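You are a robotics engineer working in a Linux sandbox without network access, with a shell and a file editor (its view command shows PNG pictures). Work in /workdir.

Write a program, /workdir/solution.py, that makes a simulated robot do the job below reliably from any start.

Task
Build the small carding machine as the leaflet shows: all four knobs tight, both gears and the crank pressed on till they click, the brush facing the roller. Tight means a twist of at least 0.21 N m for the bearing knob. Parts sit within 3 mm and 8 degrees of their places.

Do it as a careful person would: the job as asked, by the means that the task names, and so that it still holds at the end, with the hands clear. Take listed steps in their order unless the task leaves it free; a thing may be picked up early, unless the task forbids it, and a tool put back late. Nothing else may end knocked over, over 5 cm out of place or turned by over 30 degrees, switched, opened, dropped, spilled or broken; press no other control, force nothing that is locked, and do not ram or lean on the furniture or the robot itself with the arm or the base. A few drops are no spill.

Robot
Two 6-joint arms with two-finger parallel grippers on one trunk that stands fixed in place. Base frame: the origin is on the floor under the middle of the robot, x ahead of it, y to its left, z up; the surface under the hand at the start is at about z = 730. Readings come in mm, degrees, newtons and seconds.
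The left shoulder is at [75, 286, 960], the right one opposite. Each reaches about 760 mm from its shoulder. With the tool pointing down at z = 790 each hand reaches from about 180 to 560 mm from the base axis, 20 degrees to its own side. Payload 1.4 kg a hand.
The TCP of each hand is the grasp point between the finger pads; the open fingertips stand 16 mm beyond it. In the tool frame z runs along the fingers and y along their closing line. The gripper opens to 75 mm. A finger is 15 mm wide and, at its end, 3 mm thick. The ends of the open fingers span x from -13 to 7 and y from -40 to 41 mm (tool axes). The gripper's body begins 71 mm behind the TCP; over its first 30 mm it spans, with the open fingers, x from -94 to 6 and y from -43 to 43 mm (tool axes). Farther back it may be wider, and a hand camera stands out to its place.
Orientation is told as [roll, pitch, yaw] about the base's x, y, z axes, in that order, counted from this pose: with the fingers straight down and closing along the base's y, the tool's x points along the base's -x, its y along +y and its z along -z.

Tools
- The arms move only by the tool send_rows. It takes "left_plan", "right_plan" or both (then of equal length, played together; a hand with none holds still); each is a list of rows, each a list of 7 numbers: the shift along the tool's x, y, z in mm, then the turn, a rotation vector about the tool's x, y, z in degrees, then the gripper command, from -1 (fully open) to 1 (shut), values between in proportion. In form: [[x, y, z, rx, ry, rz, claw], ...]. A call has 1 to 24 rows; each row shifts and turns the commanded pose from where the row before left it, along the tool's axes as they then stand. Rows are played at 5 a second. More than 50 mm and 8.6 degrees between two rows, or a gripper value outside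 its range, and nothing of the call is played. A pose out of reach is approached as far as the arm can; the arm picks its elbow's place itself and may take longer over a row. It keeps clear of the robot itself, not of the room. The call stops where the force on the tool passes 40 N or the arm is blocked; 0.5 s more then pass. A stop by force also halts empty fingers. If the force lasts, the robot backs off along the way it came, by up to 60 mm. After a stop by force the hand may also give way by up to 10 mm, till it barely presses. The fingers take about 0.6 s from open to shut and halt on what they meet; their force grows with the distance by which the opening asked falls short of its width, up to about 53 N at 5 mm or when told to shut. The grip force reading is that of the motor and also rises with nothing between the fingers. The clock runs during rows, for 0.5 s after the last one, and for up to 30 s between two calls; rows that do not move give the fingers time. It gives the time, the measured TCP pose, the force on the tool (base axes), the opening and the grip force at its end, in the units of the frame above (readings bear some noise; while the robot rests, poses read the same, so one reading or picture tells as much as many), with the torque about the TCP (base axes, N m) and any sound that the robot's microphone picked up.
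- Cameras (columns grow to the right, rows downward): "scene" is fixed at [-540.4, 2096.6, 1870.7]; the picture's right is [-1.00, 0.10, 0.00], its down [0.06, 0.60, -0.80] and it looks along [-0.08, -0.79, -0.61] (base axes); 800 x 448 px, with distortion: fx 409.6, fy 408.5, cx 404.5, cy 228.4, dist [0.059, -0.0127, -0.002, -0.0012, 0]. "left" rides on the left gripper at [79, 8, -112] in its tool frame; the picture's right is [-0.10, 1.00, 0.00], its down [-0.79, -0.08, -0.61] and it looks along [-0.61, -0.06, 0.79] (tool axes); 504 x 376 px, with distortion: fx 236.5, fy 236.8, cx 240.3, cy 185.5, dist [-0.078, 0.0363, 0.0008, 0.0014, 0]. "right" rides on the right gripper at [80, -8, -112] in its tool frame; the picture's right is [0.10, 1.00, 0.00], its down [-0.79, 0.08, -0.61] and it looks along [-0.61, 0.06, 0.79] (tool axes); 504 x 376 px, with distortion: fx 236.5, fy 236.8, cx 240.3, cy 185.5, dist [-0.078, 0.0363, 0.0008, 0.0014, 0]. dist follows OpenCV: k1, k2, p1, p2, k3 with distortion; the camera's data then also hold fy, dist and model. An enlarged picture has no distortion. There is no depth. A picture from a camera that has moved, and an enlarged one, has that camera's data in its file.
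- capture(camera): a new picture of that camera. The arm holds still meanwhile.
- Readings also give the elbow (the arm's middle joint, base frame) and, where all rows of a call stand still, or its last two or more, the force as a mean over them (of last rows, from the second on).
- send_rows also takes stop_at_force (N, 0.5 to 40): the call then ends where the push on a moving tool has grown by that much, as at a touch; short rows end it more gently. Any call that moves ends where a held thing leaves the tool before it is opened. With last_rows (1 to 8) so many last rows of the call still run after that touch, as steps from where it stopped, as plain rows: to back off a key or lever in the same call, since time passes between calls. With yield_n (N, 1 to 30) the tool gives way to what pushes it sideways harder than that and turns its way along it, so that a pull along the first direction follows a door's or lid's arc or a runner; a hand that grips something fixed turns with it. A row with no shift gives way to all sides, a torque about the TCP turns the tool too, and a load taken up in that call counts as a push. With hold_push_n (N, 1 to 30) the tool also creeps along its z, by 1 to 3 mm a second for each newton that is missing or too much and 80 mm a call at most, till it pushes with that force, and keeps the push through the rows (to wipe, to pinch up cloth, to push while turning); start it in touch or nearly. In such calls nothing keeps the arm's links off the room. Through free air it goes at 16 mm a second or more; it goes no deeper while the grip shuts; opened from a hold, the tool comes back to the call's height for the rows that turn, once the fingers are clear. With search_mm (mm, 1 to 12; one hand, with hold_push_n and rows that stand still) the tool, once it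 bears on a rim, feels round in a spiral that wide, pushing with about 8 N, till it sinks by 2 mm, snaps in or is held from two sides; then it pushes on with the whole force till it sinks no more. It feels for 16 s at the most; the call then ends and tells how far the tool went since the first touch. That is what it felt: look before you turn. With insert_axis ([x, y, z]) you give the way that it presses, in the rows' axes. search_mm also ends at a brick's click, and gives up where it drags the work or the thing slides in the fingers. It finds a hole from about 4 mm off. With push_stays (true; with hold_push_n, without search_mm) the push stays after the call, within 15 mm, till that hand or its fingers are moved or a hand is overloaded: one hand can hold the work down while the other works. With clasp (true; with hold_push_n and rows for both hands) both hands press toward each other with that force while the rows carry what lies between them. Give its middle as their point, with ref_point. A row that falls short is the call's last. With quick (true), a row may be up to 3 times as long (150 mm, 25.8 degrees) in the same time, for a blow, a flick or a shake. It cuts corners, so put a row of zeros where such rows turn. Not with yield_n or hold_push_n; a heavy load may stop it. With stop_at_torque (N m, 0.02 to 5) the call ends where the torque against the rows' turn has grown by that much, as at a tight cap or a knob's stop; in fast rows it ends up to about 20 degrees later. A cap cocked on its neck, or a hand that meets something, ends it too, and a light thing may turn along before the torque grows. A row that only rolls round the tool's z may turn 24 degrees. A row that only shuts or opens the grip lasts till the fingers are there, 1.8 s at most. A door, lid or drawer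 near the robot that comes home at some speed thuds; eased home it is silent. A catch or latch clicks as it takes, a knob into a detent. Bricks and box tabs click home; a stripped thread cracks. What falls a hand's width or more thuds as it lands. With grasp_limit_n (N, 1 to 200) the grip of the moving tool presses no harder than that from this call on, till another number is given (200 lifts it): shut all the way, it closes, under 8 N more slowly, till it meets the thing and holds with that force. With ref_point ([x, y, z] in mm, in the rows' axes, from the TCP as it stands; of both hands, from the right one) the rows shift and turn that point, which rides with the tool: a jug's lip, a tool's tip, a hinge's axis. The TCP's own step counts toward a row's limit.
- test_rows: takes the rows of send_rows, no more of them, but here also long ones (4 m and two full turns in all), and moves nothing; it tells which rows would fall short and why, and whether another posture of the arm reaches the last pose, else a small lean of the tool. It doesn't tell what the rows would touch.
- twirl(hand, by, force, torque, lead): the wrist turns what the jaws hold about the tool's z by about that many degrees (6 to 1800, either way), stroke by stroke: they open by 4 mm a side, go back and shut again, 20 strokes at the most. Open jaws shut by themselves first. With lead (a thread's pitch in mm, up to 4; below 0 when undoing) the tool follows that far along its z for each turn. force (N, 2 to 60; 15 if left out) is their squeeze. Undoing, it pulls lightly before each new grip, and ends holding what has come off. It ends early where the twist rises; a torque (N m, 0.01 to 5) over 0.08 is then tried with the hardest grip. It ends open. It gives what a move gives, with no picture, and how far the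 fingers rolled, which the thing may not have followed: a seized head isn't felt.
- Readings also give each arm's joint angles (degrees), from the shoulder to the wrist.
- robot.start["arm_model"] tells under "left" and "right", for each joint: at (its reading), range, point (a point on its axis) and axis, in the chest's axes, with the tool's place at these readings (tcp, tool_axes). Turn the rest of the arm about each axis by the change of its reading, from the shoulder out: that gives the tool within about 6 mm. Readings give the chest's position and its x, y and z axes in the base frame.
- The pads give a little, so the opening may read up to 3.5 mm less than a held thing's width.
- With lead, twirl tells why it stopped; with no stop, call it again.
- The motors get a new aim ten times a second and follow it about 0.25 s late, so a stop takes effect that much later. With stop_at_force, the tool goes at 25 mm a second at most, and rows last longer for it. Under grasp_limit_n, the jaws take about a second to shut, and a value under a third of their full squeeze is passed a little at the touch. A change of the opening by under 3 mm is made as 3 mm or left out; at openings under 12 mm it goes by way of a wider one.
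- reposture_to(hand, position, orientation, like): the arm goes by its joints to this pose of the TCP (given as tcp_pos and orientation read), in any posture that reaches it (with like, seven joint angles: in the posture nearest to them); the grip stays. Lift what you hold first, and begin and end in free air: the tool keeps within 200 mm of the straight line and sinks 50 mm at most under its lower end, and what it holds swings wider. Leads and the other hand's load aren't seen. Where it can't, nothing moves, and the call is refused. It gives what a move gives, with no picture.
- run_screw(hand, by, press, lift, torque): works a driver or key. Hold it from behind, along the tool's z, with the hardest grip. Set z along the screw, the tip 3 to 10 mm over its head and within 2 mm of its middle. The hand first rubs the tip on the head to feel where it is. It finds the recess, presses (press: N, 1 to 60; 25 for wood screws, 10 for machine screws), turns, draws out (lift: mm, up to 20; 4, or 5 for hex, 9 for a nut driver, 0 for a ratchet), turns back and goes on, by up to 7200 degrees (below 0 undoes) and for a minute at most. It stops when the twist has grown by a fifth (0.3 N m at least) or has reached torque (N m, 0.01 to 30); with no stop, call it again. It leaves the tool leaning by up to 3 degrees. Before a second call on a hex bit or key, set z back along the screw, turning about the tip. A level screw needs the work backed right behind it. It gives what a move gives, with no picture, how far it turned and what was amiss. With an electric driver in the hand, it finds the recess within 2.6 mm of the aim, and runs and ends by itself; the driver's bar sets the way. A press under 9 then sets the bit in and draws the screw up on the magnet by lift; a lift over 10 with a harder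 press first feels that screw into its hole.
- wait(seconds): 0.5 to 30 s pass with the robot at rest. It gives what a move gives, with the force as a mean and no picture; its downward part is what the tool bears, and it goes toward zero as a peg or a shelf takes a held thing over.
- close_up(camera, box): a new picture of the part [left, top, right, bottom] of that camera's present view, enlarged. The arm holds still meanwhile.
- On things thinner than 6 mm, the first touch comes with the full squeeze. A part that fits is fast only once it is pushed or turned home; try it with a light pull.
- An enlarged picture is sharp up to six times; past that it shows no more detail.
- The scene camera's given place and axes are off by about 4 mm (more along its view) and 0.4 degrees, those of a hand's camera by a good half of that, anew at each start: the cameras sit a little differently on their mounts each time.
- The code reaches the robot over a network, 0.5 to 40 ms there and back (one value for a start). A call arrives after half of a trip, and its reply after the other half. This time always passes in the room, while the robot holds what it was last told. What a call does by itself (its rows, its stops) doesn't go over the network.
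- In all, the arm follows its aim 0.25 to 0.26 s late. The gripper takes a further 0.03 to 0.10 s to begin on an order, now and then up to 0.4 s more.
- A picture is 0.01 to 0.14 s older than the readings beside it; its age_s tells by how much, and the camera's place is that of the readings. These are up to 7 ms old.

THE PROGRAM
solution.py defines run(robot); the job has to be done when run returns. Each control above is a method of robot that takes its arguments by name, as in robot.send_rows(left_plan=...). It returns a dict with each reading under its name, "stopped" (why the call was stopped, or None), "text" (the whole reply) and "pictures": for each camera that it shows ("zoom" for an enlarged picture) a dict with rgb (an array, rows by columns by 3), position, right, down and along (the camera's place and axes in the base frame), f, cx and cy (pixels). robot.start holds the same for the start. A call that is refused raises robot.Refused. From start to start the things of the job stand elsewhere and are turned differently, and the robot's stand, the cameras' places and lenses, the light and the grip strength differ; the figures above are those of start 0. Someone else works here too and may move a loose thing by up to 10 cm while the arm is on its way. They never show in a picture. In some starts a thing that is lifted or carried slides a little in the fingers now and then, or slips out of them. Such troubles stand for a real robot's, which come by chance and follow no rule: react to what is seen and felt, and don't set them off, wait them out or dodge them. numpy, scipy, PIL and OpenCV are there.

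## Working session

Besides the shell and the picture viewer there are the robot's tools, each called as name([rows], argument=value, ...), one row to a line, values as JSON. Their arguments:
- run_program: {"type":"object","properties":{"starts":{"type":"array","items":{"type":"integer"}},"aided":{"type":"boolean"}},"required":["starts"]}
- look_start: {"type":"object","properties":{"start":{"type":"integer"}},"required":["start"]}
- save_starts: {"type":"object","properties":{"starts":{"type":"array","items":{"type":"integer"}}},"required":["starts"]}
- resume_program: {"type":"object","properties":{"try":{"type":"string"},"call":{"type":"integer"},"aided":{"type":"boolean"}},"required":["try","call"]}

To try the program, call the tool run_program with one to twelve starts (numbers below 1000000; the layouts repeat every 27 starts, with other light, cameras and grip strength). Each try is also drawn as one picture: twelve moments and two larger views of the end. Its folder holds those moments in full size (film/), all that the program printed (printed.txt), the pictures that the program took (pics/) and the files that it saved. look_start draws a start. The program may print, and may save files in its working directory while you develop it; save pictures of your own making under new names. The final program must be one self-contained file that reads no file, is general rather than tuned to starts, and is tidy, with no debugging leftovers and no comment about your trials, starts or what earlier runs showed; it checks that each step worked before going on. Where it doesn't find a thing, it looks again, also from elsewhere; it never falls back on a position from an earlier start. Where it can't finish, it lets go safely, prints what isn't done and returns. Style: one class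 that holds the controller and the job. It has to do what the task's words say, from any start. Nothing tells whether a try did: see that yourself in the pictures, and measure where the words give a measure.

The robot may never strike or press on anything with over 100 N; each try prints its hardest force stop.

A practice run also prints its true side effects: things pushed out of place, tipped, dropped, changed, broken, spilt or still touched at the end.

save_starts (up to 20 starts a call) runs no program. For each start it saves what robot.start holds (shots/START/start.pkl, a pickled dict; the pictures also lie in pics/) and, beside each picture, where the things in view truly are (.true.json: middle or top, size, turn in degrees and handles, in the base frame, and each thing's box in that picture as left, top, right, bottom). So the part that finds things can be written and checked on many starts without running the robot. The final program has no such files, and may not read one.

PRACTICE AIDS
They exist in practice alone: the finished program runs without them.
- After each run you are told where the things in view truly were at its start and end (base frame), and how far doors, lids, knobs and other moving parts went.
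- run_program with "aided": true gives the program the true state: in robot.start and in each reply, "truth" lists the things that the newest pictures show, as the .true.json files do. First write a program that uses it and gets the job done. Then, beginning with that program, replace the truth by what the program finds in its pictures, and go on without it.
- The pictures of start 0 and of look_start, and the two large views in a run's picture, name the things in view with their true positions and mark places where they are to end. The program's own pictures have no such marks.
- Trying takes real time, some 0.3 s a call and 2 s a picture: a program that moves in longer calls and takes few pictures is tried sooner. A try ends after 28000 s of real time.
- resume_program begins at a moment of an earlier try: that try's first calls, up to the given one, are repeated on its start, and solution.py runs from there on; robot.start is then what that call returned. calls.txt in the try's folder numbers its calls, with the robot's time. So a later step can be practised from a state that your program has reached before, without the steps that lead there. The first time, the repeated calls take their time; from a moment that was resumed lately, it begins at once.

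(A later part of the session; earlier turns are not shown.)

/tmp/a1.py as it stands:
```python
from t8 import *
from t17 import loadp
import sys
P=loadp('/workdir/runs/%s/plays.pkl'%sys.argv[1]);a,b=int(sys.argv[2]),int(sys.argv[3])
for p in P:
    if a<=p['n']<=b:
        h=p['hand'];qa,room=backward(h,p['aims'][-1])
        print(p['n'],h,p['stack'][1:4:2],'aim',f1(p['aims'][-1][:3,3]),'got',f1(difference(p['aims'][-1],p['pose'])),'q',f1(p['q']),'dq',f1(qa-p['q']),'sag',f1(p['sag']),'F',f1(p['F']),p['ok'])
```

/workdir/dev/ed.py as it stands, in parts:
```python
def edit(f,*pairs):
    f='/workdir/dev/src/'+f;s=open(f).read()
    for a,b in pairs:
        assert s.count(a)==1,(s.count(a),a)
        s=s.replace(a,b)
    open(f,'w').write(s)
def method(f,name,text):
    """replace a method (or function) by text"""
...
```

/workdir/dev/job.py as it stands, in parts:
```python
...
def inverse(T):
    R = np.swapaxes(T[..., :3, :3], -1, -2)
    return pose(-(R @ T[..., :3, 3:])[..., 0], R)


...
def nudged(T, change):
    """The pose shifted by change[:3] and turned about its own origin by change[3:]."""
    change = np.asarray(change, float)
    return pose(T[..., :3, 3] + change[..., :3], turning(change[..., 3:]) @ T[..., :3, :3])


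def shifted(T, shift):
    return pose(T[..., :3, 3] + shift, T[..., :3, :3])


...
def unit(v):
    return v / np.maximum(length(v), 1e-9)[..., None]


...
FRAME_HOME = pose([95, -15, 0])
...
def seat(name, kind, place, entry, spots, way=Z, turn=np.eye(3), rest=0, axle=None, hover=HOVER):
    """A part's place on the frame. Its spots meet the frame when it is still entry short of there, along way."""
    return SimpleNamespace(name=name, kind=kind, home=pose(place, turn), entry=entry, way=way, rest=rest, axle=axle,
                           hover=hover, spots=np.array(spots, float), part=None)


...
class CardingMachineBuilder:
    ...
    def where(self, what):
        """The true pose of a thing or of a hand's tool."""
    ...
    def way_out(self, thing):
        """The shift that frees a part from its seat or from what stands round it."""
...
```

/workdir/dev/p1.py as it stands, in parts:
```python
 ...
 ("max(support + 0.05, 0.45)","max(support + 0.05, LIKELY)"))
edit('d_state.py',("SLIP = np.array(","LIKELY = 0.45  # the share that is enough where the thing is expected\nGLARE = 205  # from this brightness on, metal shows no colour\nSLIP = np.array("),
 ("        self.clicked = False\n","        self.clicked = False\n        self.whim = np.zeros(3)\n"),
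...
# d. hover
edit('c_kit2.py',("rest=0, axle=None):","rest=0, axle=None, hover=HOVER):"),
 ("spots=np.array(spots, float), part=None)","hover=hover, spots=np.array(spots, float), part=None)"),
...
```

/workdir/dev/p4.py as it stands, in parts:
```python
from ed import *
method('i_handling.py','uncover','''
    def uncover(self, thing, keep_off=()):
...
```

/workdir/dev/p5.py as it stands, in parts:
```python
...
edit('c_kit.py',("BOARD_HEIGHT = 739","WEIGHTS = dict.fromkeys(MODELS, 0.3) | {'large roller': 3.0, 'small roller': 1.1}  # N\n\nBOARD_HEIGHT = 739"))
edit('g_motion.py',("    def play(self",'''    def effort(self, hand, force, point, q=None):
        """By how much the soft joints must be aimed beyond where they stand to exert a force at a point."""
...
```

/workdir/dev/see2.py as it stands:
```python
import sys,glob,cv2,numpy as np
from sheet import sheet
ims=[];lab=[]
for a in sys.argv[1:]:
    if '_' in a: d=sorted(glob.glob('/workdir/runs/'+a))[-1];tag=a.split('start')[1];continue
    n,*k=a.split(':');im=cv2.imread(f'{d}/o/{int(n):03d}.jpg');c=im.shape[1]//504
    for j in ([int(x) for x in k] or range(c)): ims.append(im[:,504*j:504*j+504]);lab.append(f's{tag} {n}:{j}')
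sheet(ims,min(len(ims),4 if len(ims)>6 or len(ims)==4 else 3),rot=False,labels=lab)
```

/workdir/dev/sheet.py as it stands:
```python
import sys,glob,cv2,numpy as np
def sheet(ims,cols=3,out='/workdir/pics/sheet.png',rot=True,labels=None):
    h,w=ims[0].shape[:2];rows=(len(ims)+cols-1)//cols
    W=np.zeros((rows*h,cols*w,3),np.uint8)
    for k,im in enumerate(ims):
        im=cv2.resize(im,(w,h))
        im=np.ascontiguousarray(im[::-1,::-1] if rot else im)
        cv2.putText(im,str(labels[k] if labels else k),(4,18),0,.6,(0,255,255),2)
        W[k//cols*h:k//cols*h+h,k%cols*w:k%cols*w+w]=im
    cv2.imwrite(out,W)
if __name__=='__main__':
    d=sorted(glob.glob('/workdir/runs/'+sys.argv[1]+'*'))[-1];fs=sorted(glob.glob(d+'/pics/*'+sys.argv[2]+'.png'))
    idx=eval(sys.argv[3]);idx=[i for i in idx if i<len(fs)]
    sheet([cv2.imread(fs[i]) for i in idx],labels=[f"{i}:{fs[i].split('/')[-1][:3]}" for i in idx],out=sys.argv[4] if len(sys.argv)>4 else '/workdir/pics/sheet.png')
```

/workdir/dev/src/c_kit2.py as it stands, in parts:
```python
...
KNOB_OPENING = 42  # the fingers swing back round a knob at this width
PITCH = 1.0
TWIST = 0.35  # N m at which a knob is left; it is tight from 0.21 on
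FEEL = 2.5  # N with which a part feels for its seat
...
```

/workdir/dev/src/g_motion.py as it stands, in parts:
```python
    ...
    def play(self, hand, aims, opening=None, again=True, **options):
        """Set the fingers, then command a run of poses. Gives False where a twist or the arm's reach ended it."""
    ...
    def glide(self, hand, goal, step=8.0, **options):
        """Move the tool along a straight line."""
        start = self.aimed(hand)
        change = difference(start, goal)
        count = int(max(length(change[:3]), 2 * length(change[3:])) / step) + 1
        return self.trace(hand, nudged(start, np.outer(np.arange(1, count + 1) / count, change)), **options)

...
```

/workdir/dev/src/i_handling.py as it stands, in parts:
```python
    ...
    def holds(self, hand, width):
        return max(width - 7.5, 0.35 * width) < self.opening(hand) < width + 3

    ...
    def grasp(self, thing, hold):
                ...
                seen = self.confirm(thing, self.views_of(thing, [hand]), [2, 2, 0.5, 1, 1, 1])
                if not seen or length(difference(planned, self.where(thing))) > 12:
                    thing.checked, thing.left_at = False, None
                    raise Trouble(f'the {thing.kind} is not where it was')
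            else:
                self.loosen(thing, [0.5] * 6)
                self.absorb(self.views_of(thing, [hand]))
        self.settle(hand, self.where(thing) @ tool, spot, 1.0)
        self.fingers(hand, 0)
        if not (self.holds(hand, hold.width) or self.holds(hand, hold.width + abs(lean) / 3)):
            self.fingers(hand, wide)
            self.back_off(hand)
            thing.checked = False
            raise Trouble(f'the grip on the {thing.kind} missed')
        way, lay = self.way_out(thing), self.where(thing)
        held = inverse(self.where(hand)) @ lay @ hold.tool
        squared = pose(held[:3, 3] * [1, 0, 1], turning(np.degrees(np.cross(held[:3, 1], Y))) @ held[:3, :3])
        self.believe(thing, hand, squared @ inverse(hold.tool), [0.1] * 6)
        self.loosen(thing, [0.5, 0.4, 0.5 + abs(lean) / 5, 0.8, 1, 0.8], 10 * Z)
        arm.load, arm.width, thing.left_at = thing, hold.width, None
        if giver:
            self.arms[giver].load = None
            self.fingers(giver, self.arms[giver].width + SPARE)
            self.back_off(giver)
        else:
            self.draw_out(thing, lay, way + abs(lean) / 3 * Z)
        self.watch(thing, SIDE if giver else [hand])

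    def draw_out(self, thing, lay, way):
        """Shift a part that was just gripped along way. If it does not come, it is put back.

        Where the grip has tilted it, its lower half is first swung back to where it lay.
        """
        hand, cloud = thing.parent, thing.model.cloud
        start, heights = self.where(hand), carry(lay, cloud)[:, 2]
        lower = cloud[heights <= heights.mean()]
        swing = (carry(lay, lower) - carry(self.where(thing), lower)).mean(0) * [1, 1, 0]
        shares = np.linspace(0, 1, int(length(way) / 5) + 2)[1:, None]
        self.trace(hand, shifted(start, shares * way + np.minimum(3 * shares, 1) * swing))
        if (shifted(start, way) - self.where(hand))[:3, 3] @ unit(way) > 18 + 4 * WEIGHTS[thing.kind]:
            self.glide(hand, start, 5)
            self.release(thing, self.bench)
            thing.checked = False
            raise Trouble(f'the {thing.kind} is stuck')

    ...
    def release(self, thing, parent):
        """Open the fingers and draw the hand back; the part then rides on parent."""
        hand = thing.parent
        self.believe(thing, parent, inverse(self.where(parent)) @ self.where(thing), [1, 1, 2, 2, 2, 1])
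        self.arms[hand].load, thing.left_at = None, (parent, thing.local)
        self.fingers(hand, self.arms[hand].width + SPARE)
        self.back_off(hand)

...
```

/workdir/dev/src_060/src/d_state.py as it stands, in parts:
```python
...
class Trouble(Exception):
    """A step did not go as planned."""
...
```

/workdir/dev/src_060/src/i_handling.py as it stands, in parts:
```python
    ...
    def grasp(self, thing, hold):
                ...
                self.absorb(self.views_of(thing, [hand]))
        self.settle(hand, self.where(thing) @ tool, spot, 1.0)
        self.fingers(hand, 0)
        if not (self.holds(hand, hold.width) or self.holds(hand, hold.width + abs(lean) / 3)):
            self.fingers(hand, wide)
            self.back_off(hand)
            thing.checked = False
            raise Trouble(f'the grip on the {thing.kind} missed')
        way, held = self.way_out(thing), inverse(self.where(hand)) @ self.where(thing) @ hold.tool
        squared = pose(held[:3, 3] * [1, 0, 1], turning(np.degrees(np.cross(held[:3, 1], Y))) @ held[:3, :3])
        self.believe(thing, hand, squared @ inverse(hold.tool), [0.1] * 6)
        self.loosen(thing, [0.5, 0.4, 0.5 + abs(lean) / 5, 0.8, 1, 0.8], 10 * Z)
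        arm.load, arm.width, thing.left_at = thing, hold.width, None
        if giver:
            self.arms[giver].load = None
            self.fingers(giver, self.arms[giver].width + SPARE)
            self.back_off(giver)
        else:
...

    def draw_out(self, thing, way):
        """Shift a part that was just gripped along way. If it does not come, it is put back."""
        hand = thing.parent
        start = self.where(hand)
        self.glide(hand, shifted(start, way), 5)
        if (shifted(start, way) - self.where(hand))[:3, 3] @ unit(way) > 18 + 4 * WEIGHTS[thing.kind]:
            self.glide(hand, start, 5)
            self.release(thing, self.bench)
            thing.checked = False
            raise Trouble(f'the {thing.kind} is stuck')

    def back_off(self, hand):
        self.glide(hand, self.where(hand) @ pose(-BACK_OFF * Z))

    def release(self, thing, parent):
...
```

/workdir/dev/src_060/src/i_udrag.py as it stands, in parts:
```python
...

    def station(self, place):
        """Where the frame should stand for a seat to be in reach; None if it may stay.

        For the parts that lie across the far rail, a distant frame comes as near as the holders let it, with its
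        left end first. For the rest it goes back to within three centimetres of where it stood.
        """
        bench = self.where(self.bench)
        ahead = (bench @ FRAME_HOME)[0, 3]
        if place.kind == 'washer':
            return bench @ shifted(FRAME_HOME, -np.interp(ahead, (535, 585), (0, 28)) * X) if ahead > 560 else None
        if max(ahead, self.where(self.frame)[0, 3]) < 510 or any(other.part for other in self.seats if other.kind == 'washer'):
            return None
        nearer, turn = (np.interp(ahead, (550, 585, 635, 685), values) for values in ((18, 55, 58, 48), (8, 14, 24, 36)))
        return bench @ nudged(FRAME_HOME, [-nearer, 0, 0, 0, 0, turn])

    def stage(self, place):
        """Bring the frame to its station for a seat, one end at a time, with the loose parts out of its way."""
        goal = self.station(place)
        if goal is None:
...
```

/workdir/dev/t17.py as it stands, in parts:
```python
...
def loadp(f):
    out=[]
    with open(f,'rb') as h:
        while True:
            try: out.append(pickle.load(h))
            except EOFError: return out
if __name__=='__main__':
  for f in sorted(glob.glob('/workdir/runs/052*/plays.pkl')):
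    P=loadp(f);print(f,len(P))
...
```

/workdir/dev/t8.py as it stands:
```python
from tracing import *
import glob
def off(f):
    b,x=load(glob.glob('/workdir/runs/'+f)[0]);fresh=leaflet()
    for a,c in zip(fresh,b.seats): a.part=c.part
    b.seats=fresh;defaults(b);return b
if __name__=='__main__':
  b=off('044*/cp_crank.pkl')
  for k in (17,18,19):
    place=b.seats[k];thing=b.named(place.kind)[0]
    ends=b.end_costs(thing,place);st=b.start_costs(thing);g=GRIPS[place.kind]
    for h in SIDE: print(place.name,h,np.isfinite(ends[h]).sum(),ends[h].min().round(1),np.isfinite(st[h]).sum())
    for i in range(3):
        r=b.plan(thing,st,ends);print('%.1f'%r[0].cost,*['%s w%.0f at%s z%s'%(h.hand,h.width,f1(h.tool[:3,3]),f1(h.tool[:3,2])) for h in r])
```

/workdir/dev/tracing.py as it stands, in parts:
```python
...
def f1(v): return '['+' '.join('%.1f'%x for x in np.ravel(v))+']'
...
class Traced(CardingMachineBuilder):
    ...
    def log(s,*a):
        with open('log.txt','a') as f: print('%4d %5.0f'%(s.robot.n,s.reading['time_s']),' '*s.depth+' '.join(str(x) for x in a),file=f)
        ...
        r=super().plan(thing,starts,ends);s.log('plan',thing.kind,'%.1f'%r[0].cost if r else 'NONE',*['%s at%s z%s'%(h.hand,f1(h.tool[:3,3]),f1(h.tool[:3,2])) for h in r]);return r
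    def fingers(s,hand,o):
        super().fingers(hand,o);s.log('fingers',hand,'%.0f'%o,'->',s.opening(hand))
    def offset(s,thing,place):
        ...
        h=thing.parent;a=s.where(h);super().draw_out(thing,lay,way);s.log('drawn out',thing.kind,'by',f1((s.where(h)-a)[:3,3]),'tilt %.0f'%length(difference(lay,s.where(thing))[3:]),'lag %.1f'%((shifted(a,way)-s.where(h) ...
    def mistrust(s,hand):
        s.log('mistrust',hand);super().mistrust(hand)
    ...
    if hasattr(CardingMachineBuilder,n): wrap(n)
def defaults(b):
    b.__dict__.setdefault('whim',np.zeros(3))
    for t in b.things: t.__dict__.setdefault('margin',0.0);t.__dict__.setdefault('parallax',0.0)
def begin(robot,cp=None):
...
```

```bash
cd /workdir/dev; export PYTHONPATH=/workdir/dev:$PYTHONPATH; cat > /tmp/e2.py <<'EOF'
from ed import *
method('i_udrag.py','station','''
    def station(self, place):
        """Where the frame should stand for a seat to be in reach; None if it may stay.

        For the parts that lie across the far rail, a distant frame comes as near as the holders let it, with its
        left end first. From the washers on it stands within five centimetres of where it stood.
        """
        bench = self.where(self.bench)
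        ahead = (bench @ FRAME_HOME)[0, 3]
        if place.kind == 'washer' and ahead > 560:
            nearer = np.interp(ahead, (535, 585, 650, 670), (0, 28, 28, 43))
            turn = np.interp(ahead, (650, 670), (0, -11)) if place.home[1, 3] < 0 else 0
        elif max(ahead, self.where(self.frame)[0, 3]) > 510 and self.seats.index(place) < self.seats.index(self.seat('washer')):
            nearer, turn = (np.interp(ahead, (550, 585, 635, 685), values) for values in ((18, 55, 58, 48), (8, 14, 24, 36)))
        else:
            return None
        return bench @ nudged(FRAME_HOME, [-nearer, 0, 0, 0, 0, turn])
''')
edit('i_udrag.py',("self.seats.index(place) < self.seats.index(self.seat('washer'))","not started"),
("        if place.kind == 'washer' and ahead > 560:","        started = any(other.part or other is place for other in self.seats if other.kind == 'washer')\n        if place.kind == 'washer' and ahead > 560:"))
EOF
python3 /tmp/e2.py; python3 build.py; sed -n 1,25p src/i_udrag.py; cd ..; ./mk.sh 060_start101 large_roller 5
```

```text
    # ------------------------------------------------------------ moving the frame

    def station(self, place):
        """Where the frame should stand for a seat to be in reach; None if it may stay.

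        For the parts that lie across the far rail, a distant frame comes as near as the holders let it, with its
        left end first. From the washers on it stands within five centimetres of where it stood.
        """
        bench = self.where(self.bench)
        ahead = (bench @ FRAME_HOME)[0, 3]
        started = any(other.part or other is place for other in self.seats if other.kind == 'washer')
        if place.kind == 'washer' and ahead > 560:
            nearer = np.interp(ahead, (535, 585, 650, 670), (0, 28, 28, 43))
            turn = np.interp(ahead, (650, 670), (0, -11)) if place.home[1, 3] < 0 else 0
        elif max(ahead, self.where(self.frame)[0, 3]) > 510 and not started:
            nearer, turn = (np.interp(ahead, (550, 585, 635, 685), values) for values in ((18, 55, 58, 48), (8, 14, 24, 36)))
        else:
            return None
        return bench @ nudged(FRAME_HOME, [-nearer, 0, 0, 0, 0, turn])

    def stage(self, place):
        """Bring the frame to its station for a seat, one end at a time, with the loose parts out of its way."""
        goal = self.station(place)
 324   484  CHECKPOINT large roller
/workdir/runs/060_start101
```

```bash
cd /workdir; for s in 93 87 83 89 97 86 100 105; do echo == $s; grep "TROUBLE" -B1 runs/060_start$s/log.txt | grep -v "^--" | sed -E 's/ cam (\[[^]]*\] ?)+//; s/  +/ /g' | cut -c1-130; done; cd dev; export PYTHONPATH=/workdir/dev:$PYTHONPATH; python3 /tmp/a1.py 060_start83 303 309
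```

```text
== 93
 58 109 drawn; left [-0.9 -4.8 -0.7 -0.9 0.2 -1.0] effort [2.1 0.3 0.6 2.4 -2.6 0.7] F [7.4 4.2 0.1]
 59 110 TROUBLE stopped in row 3 (right hand): the arm was blocked
 252 329 > hand_over small roller
 256 343 TROUBLE stopped in row 24 (right hand): the arm was blocked
 262 352 > hand_over small roller
 264 366 TROUBLE stopped in row 16 (right hand): the arm was blocked
1124 1755 > grasp small gear
1127 1760 TROUBLE stopped in row 1 (right hand): the arm was blocked
== 87
== 83
== 89
== 97
== 86
== 100
== 105
 857 1204 > engage knob far right knob
 859 1207 TROUBLE stopped in row 6 (right hand): the held thing left the tool
1098 1684 > engage knob near right knob
1100 1687 TROUBLE stopped in row 5 (right hand): the held thing left the tool
303 left ['fingers', 'f'] aim [622.1 241.4 841.1] got [0.3 3.6 1.8 0.7 -0.5 -1.2] q [-1.0 53.8 62.5 40.0 53.7 -73.3] dq [0.4 -0.1 0.8 -1.3 0.0 2.0] sag [0.2 -0.8 1.0 -0.6 0.5 0.4] F [1.3 2.8 4.3] True
304 left ['trace', 'draw_out'] aim [632.3 241.0 889.0] got [-15.6 7.3 -36.2 1.9 5.5 1.1] q [-1.0 52.7 61.4 43.4 54.9 -73.3] dq [0.2 -2.3 -1.7 -1.4 -2.2 -0.1] sag [0.2 -0.8 1.0 -0.6 0.5 0.4] F [-6.4 1.0 -5.3] True
306 left ['trace', 'go_to'] aim [624.5 244.9 939.5] got [-11.4 7.4 -78.4 4.9 6.8 -0.3] q [-0.2 54.7 54.0 52.4 58.9 -75.1] dq [-0.7 -5.6 -4.2 2.2 -4.8 1.8] sag [0.2 -0.8 1.0 -0.6 0.5 0.4] F [-0.3 -2.3 -20.2] True
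307 left ['follow', 'travel'] aim [585.0 -58.6 973.7] got [-7.0 10.0 -31.6 3.2 5.1 1.1] q [26.7 45.5 69.4 8.0 56.6 -20.6] dq [0.3 -1.4 -0.6 -4.2 -1.0 0.0] sag [0.0 0.0 0.0 0.0 0.0 0.0] F [1.9 -0.8 -3.0] True
308 left ['trace', 'go_to'] aim [586.0 -58.4 957.2] got [-9.0 9.0 -33.0 3.5 5.6 1.1] q [26.9 46.6 71.1 5.7 56.8 -20.6] dq [0.0 -1.5 -0.2 -4.9 -1.2 0.0] sag [0.0 0.0 0.0 0.0 0.0 0.0] F [-4.0 3.9 -4.0] True
309 right ['follow', 'post_watcher'] aim [491.6 -114.6 977.3] got [0.3 -0.5 0.9 0.3 -0.1 -0.2] q [31.5 19.3 90.2 38.1 100.3 -62.4] dq [0.1 0.2 -0.1 0.1 0.1 -0.2] sag [0.0 0.0 0.0 0.0 0.0 0.0] F [2.0 0.6 1.2] True
```

```bash
cd /workdir; grep -n "drawn out large roller" -A1 -B7 runs/060_start83/log.txt | sed -E 's/ cam (\[[^]]*\] ?)+//; s/  +/ /g' | cut -c1-150; cd dev; export PYTHONPATH=/workdir/dev:$PYTHONPATH; cat > /tmp/w8.py <<'EOF'
from t8 import *
from t17 import loadp
import re
for f in sorted(glob.glob('/workdir/runs/05[6-9]_start*/log.txt')+glob.glob('/workdir/runs/060_start*/log.txt')):
    m=re.search(r'^ *(\d+) +\d+ +drawn out large roller lag (\S+)',open(f).read(),re.M)
    if not m: continue
    n=int(m[1]);s=int(f.split('start')[1].split('/')[0])
    P=[p for p in loadp(f.replace('log.txt','plays.pkl')) if n-2<=p['n']<=n+4 and p['hand']=='left']
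    if abs(P[0]['pose'][0,2])>0.15: print(s,s%27,'lag',m[2],*['%d z%s F%s w%s'%(p['n'],f1(p['pose'][:3,2]*57),f1(p['F']),f1(p['pose'][:3,3])) for p in P[:4]],sep='\n   ')
EOF
python3 /tmp/w8.py
```

```text
250- 292 415 fingers left 69 -> 69.5
251- 296 421 settle left 1 miss [1.1 0.7 2.5]
252- 297 421 look#64 l| frame 0.78/110 | large roller 0.61/89 [-0.9 -0.2 0.1 0.0 -1.6 1.8]
253- 299 423 settle left 2 miss [-0.2 0.1 -2.1]
254- 300 423 look#65 l| frame 0.81/59 | large roller 0.55/76 [0.5 -0.8 -0.4 -0.0 0.1 0.6]
255- 302 425 settle left 2 miss [-0.2 0.7 -0.5]
256- 303 427 fingers left 0 -> 59.8
257: 304 429 drawn out large roller lag 13.1
258- 305 429 look#66 l| frame 0.79/75 | large roller 0.60/70 [2.7 -1.2 -0.6 2.1 2.6 -1.8]
54
   0
   lag
   14.5
   292 z[19.9 -34.6 -40.7] F[-1.1 0.4 -0.2] w[628.0 241.9 843.6]
   293 z[19.4 -34.4 -41.1] F[-2.4 2.4 1.4] w[624.0 249.0 850.6]
   294 z[18.2 -33.9 -42.0] F[-2.1 -0.5 -6.5] w[620.3 251.7 858.8]
   296 z[17.8 -33.1 -42.9] F[-5.7 -0.2 -4.9] w[621.4 252.9 914.5]
56
   2
   lag
   13.2
   234 z[19.0 -33.9 -41.7] F[1.9 1.1 0.0] w[623.5 243.4 837.3]
   235 z[18.8 -34.0 -41.7] F[2.0 2.9 2.6] w[622.4 245.9 841.1]
   236 z[18.2 -33.1 -42.7] F[-1.7 -0.1 -6.2] w[616.5 251.1 850.9]
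   238 z[17.5 -32.6 -43.4] F[5.3 1.0 -4.7] w[614.7 252.0 908.8]
74
   20
   lag
   17.5
   256 z[16.3 -34.0 -42.8] F[5.8 1.2 1.0] w[627.6 267.7 835.5]
   257 z[16.1 -33.5 -43.2] F[-2.9 2.6 3.8] w[624.3 272.4 845.2]
   258 z[15.1 -33.0 -44.0] F[-8.6 -0.3 -7.8] w[621.5 276.8 850.9]
   260 z[13.1 -32.8 -44.7] F[-3.0 -1.1 -4.4] w[616.5 276.2 893.1]
101
   20
   lag
   17.3
   338 z[16.0 -34.2 -42.7] F[1.1 0.1 0.4] w[628.1 268.1 837.0]
   339 z[15.6 -33.8 -43.2] F[-1.1 1.1 3.3] w[625.9 272.2 844.2]
   340 z[14.2 -33.3 -44.0] F[2.4 1.3 -5.9] w[623.0 274.7 850.2]
   342 z[12.7 -26.0 -49.1] F[0.9 7.5 -13.5] w[624.3 266.8 853.2]
105
   24
   lag
   4.0
   293 z[8.6 -9.5 -55.5] F[3.9 -0.6 -0.1] w[579.5 279.1 832.9]
   294 z[8.5 -9.5 -55.6] F[0.6 0.0 2.3] w[577.3 278.6 835.8]
   295 z[7.8 -9.4 -55.7] F[-8.3 0.3 -5.1] w[575.6 280.3 850.7]
   297 z[8.2 -9.4 -55.6] F[-0.9 -0.3 -4.5] w[573.6 279.0 916.7]
81
   0
   lag
   12.2
   348 z[19.6 -34.7 -40.7] F[0.5 0.7 -0.3] w[628.9 243.2 846.4]
   349 z[19.3 -34.8 -40.8] F[-0.5 4.0 3.4] w[626.5 246.8 850.0]
   350 z[18.0 -34.4 -41.7] F[-3.4 -0.3 -6.1] w[621.1 250.1 860.4]
   352 z[17.7 -33.6 -42.5] F[-2.5 -0.6 -5.3] w[621.1 250.6 927.3]
83
   2
   lag
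   13.1
   302 z[19.1 -33.6 -41.8] F[2.2 0.1 0.5] w[623.4 242.4 838.6]
   303 z[19.0 -33.4 -42.1] F[1.3 2.8 4.3] w[622.4 245.0 842.9]
   304 z[18.3 -32.5 -43.1] F[-6.4 1.0 -5.3] w[616.7 248.3 852.8]
   306 z[15.7 -29.5 -46.2] F[-0.3 -2.3 -20.2] w[613.1 252.3 861.1]
89
   8
   lag
   14.5
   303 z[17.1 -33.3 -43.0] F[2.6 0.9 0.6] w[629.4 238.8 840.3]
   304 z[17.0 -33.2 -43.1] F[0.8 1.7 2.5] w[625.9 243.8 847.1]
   305 z[15.8 -32.7 -43.9] F[-0.5 1.0 -5.5] w[621.4 244.7 855.5]
   307 z[15.8 -32.1 -44.4] F[-3.6 -1.4 -4.5] w[618.9 245.4 916.7]
99
   18
   lag
   19.2
   257 z[24.7 27.6 -43.3] F[4.8 -1.4 -1.2] w[674.0 358.8 849.7]
   258 z[23.7 28.5 -43.3] F[0.1 -3.3 3.7] w[668.7 351.3 859.4]
   259 z[22.4 27.8 -44.4] F[0.9 -1.2 -6.0] w[663.6 349.6 866.8]
   261 z[23.2 27.3 -44.4] F[8.4 -1.5 -2.6] w[654.3 331.8 932.7]
```

```bash
cd /workdir; for f in runs/059_start*/log.txt runs/060_start*/log.txt; do echo $f $(grep "drawn out large roller" -A1 -B1 $f | head -3 | sed -E 's/ cam (\[[^]]*\] ?)+//; s/  +/ /g; s/.*fingers left 0 ->//; s/.*large roller//' | tr '\n' ' '); done | cut -c6-140; python3 dev/see2.py 060_start83 65 66 67
```

```text
059_start54/log.txt 56.7 lag 14.5 0.66/58 [2.7 -1.6 -5.6 2.4 2.7 0.6]
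059_start56/log.txt 60.1 lag 13.2 0.42/69 [0.0 0.0 0.0 0.0 0.0 0.0]
059_start57/log.txt 53.8 lag 4.0 0.74/53 [-0.2 -0.5 0.1 0.2 -0.1 -0.1]
059_start59/log.txt 54.2 lag 8.8 0.79/115 [1.4 -0.7 -4.6 1.9 2.6 -0.4]
059_start60/log.txt 53.8 lag 7.3 0.79/70 [0.1 -0.3 -0.3 -0.0 0.2 0.2]
059_start66/log.txt 53.8 lag 9.8 0.78/68 [0.5 -0.2 -0.4 -0.3 0.5 0.2]
059_start70/log.txt 53.8 lag 5.0 0.75/67 [-0.2 -0.4 -0.3 0.0 -0.2 -0.1]
059_start72/log.txt
059_start74/log.txt 55.4 lag 17.5 0.77/83 [-0.3 -0.4 -5.7 1.9 0.5 0.8]
059_start77/log.txt 53.7 lag 6.2 0.67/52 [0.1 -0.3 0.0 0.2 0.1 0.0]
059_start79/log.txt 53.8 lag 6.2 0.75/71 [0.4 0.0 0.0 -0.0 0.3 -0.1]
059_start80/log.txt 53.8 lag 2.1 0.77/56 [0.3 -0.4 -0.5 0.1 0.1 0.3]
060_start100/log.txt 53.8 lag 8.0 0.52/81 [0.2 -0.0 -0.1 -0.1 -0.1 -0.0]
060_start101/log.txt 56.2 lag 17.3 0.68/79 [0.1 -1.0 -3.5 2.5 0.5 0.5]
060_start105/log.txt 54.2 lag 4.0 0.67/58 [-1.3 -1.2 -3.2 1.9 -1.2 0.5]
060_start81/log.txt 58.6 lag 12.2 0.74/58 [3.1 -1.9 -1.7 2.7 3.0 0.3]
060_start83/log.txt 59.8 lag 13.1 0.60/70 [2.7 -1.2 -0.6 2.1 2.6 -1.8]
060_start86/log.txt 54.4 lag 7.8 0.81/106 [1.7 -0.5 -2.1 2.7 1.4 0.1]
060_start87/log.txt 53.6 lag 5.6 0.83/67 [0.4 -0.2 -0.1 0.2 0.4 -0.1]
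060_start89/log.txt 56.0 lag 14.5 0.68/57 [2.4 -0.6 -4.5 1.0 2.4 0.2]
060_start93/log.txt 53.8 lag 5.0 0.80/67 [0.1 -0.5 0.0 -0.1 0.1 -0.1]
060_start94/log.txt 53.9 lag 2.4 0.70/118 [-0.3 -0.0 0.5 -0.1 -0.2 0.3]
060_start97/log.txt 53.8 lag 3.7 0.63/47 [0.7 -0.1 -0.0 0.0 0.7 -0.0]
060_start99/log.txt 57.3 lag 19.2 0.45/82 [-0.7 -2.3 -6.8 2.4 -0.6 -0.7]
```

View /workdir/pics/sheet.png

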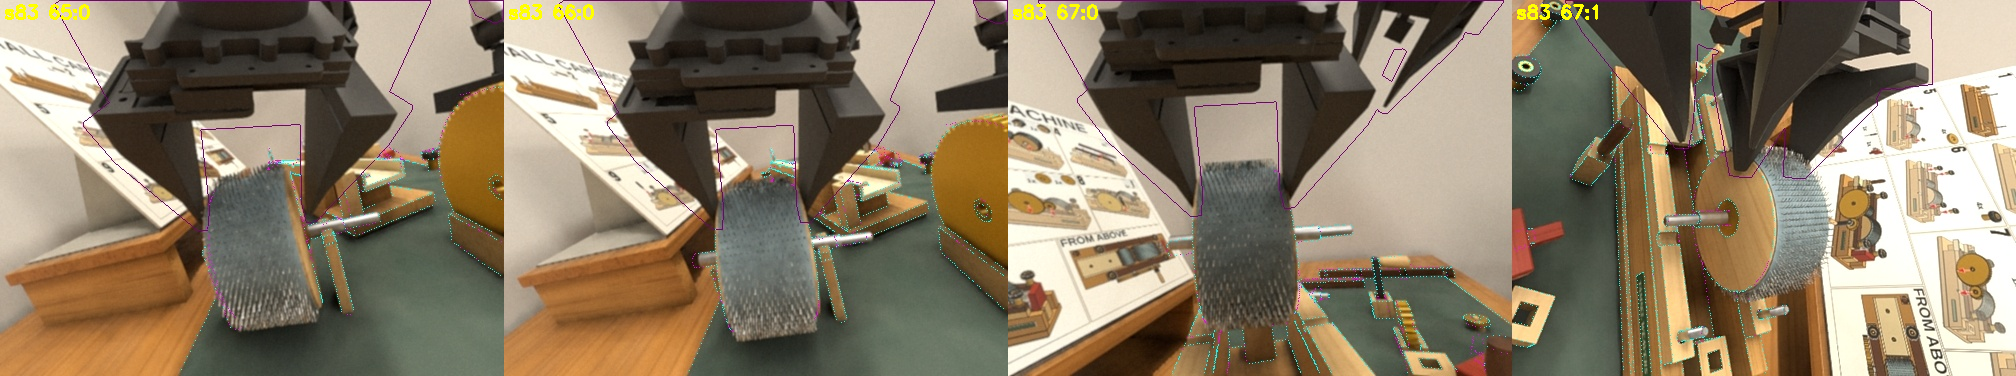

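```bash
cd /workdir/dev; export PYTHONPATH=/workdir/dev:$PYTHONPATH; grep -n "claw=" src/d_state.py; cat > /tmp/e3.py <<'EOF'
from ed import *
edit('i_handling.py',
("        way, lay = self.way_out(thing), self.where(thing)\n        held = inverse(self.where(hand)) @ lay @ hold.tool\n",
 "        way, held = self.way_out(thing), inverse(self.where(hand)) @ self.where(thing) @ hold.tool\n"),
("            self.draw_out(thing, lay, way + abs(lean) / 3 * Z)\n","            self.draw_out(thing, way + abs(lean) / 3 * Z)\n"),
("        self.fingers(hand, 0)\n        if not (self.holds(hand, hold.width) or","        self.fingers(hand, 0, GENTLE if lean and 'roller' in thing.kind else FIRM)\n        if not (self.holds(hand, hold.width) or"))
method('i_handling.py','draw_out','''
    def draw_out(self, thing, way):
        """Shift a part that was just gripped along way, and then hold it firmly. If it does not come, it is put back."""
        hand = thing.parent
        start = self.where(hand)
        self.glide(hand, shifted(start, way), 5)
        if (shifted(start, way) - self.where(hand))[:3, 3] @ unit(way) > 18 + 4 * WEIGHTS[thing.kind]:
            self.glide(hand, start, 5)
            self.release(thing, self.bench)
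            thing.checked = False
            raise Trouble(f'the {thing.kind} is stuck')
        if self.arms[hand].squeeze != FIRM:
            self.fingers(hand, 0)
''')
method('g_motion.py','fingers','''
    def fingers(self, hand, opening, squeeze=FIRM):
        options = {} if squeeze == self.arms[hand].squeeze else {'grasp_limit_n': squeeze}
        self.arms[hand].squeeze = squeeze
        self.play(hand, [], opening, **options)
''')
edit('c_kit2.py',("PITCH = 1.0\n","FIRM, GENTLE = 200, 14  # N of squeeze; a roller that is taken askew would wedge in its cradle under a firm one\nPITCH = 1.0\n"))
edit('d_state.py',("claw=","squeeze=FIRM, claw="))
s=open('/workdir/dev/tracing.py').read()
i=s.index('    def draw_out');j=s.index('    def mistrust')
s=s[:i]+'''    def draw_out(s,thing,way):
        h=thing.parent;a=s.where(h);super().draw_out(thing,way);s.log('drawn out',thing.kind,'by',f1((s.where(h)-a)[:3,3]),'F',f1(s.reading[h+'_ft_force']),'lag %.1f'%((shifted(a,way)-s.where(h))[:3,3]@unit(way)))
'''+s[j:]
s=s.replace("def fingers(s,hand,o):","def fingers(s,hand,o,q=FIRM):").replace("super().fingers(hand,o)","super().fingers(hand,o,q)")
s=s.replace("def defaults(b):\n","def defaults(b):\n    for a in b.arms.values(): a.__dict__.setdefault('squeeze',FIRM)\n")
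open('/workdir/dev/tracing.py','w').write(s)
EOF
python3 /tmp/e3.py; grep -n "squeeze" src/d_state.py; sed -n 35,53p tracing.py | cut -c1-220; cd ..; ./mk.sh 060_start101 large_roller 4
```

```text
39:                mount=inverse(read) @ self.picture_pose(lens), aim=read, sag=np.zeros(6), claw=-1.0, load=None, width=0.0,
39:                mount=inverse(read) @ self.picture_pose(lens), aim=read, sag=np.zeros(6), squeeze=FIRM, claw=-1.0, load=None, width=0.0,
    def play(s,hand,aims,opening=None,again=True,**o):
        a0=s.arms[hand].aim;q0=s.read_joints(hand);r=None
        try: r=super().play(hand,aims,opening,again,**o)
        finally:
            st=[];f=sys._getframe(1)
            while f and len(st)<7: st.append(f.f_code.co_name);f=f.f_back
            ld=s.arms[hand].load
            with open('plays.pkl','ab') as out: pickle.dump(dict(n=s.robot.n,hand=hand,aims=np.array([a0,*aims]),q0=q0,q=s.read_joints(hand),pose=s.read_pose(hand),ok=r,opening=opening,o=o,sag=s.arms[hand].sag,F=s.readin
        if not again: s.log('REPLAYED',hand)
        if not r: s.log('STOP',hand,(s.reading['stopped'] or '')[11:80],'F',f1(s.reading['left_ft_force']),f1(s.reading['right_ft_force']),'' if s.reading['stopped'] else [l for l in s.reading['text'].split('\n') if 'rea
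        return r
    def settle(s,hand,goal,spots,tol,way=Z,lead=()):
        n=s.robot.n;super().settle(hand,goal,spots,tol,way,lead);s.log('settle',hand,s.robot.n-n,'miss',f1(carry(s.where(hand),spots)-carry(goal,spots)))
    def stir(s,hand,goal,way,radius,p,f):
        a=difference(goal,s.where(hand));super().stir(hand,goal,way,radius,p,f);s.log('stir',radius,f1(a),'->',f1(difference(goal,s.where(hand))))
    def plan(s,thing,starts,ends):
        r=super().plan(thing,starts,ends);s.log('plan',thing.kind,'%.1f'%r[0].cost if r else 'NONE',*['%s at%s z%s'%(h.hand,f1(h.tool[:3,3]),f1(h.tool[:3,2])) for h in r]);return r
    def fingers(s,hand,o,q=FIRM):
        super().fingers(hand,o,q);s.log('fingers',hand,'%.0f'%o,'->',s.opening(hand))
 324   484  CHECKPOINT large roller
/workdir/runs/060_start101
```

resume_program(try="060_start101", call=324)

```text
start 101: the program ran to its end; ended at 602 s after 83 calls; force stops 0; side effects: none; picture: runs/061_start101/film.png
truly, at the start (base frame, mm): feed chute middle [485.0, 125.0, 749.0], turned -90.0 degrees; bearing block middle [545.0, 378.0, 747.0], turned 0.0 degrees; bearing cap middle [545.0, -338.0, 746.0], turned 0.0 degrees; brass washer middle [410.0, -70.0, 749.0], turned -90.0 degrees; brass washer middle [410.0, -120.0, 749.0], turned -90.0 degrees; bearing block middle [614.0, 458.0, 747.0], turned 13.0 degrees; bearing cap middle [622.0, -439.0, 739.0], turned 180.0 degrees; brass washer middle [410.0, -170.0, 749.0], turned -90.0 degrees; brass washer middle [410.0, -220.0, 749.0], turned -90.0 degrees; large carding roller middle [617.0, 278.0, 798.0], turned -90.0 degrees; small carding roller middle [624.0, -242.0, 768.0], turned -90.0 degrees; packer brush middle [526.0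, -132.0, 766.0], turned -84.0 degrees; batt pick middle [485.0, 25.0, 793.0], turned -90.0 degrees; bearing knob middle [366.0, 168.0, 746.0], turned 103.0 degrees; bearing knob middle [547.0, 80.0, 755.0], turned 72.0 degrees; bearing knob middle [412.0, 249.0, 755.0], turned 38.0 degrees
truly, at the end (base frame, mm): feed chute middle [533.0, 124.0, 797.0], turned -70.0 degrees; bearing block middle [537.0, -5.0, 813.0], turned -70.0 degrees; bearing cap middle [545.0, -338.0, 746.0], turned 0.0 degrees; brass washer middle [410.0, -70.0, 749.0], turned -90.0 degrees; brass washer middle [410.0, -120.0, 749.0], turned -90.0 degrees; bearing block middle [613.0, 23.0, 813.0], turned -70.0 degrees; bearing cap middle [622.0, -439.0, 739.0], turned 180.0 degrees; brass washer middle [410.0, -170.0, 749.0], turned -90.0 degrees; brass washer middle [410.0, -220.0, 749.0], turned -90.0 degrees; large carding roller middle [577.0, -33.0, 821.0], turned -71.0 degrees; small carding roller middle [624.0, -242.0, 768.0], turned -90.0 degrees; packer brush middle [526.0, -132.0, 766.0], turned -84.0 degrees; batt pick middle [485.0, 25.0, 793.0], turned -90.0 degrees; bearing knob middle [366.0, 168.0, 746.0], turned 103.0 degrees; bearing knob middle [420.0, 81.0, 755.0], turned 15.0 degrees; bearing knob middle [412.0, 249.0, 755.0], turned 38.0 degrees
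large roller: the grip on the large roller missed
large roller: the left arm would be stretched too far
```

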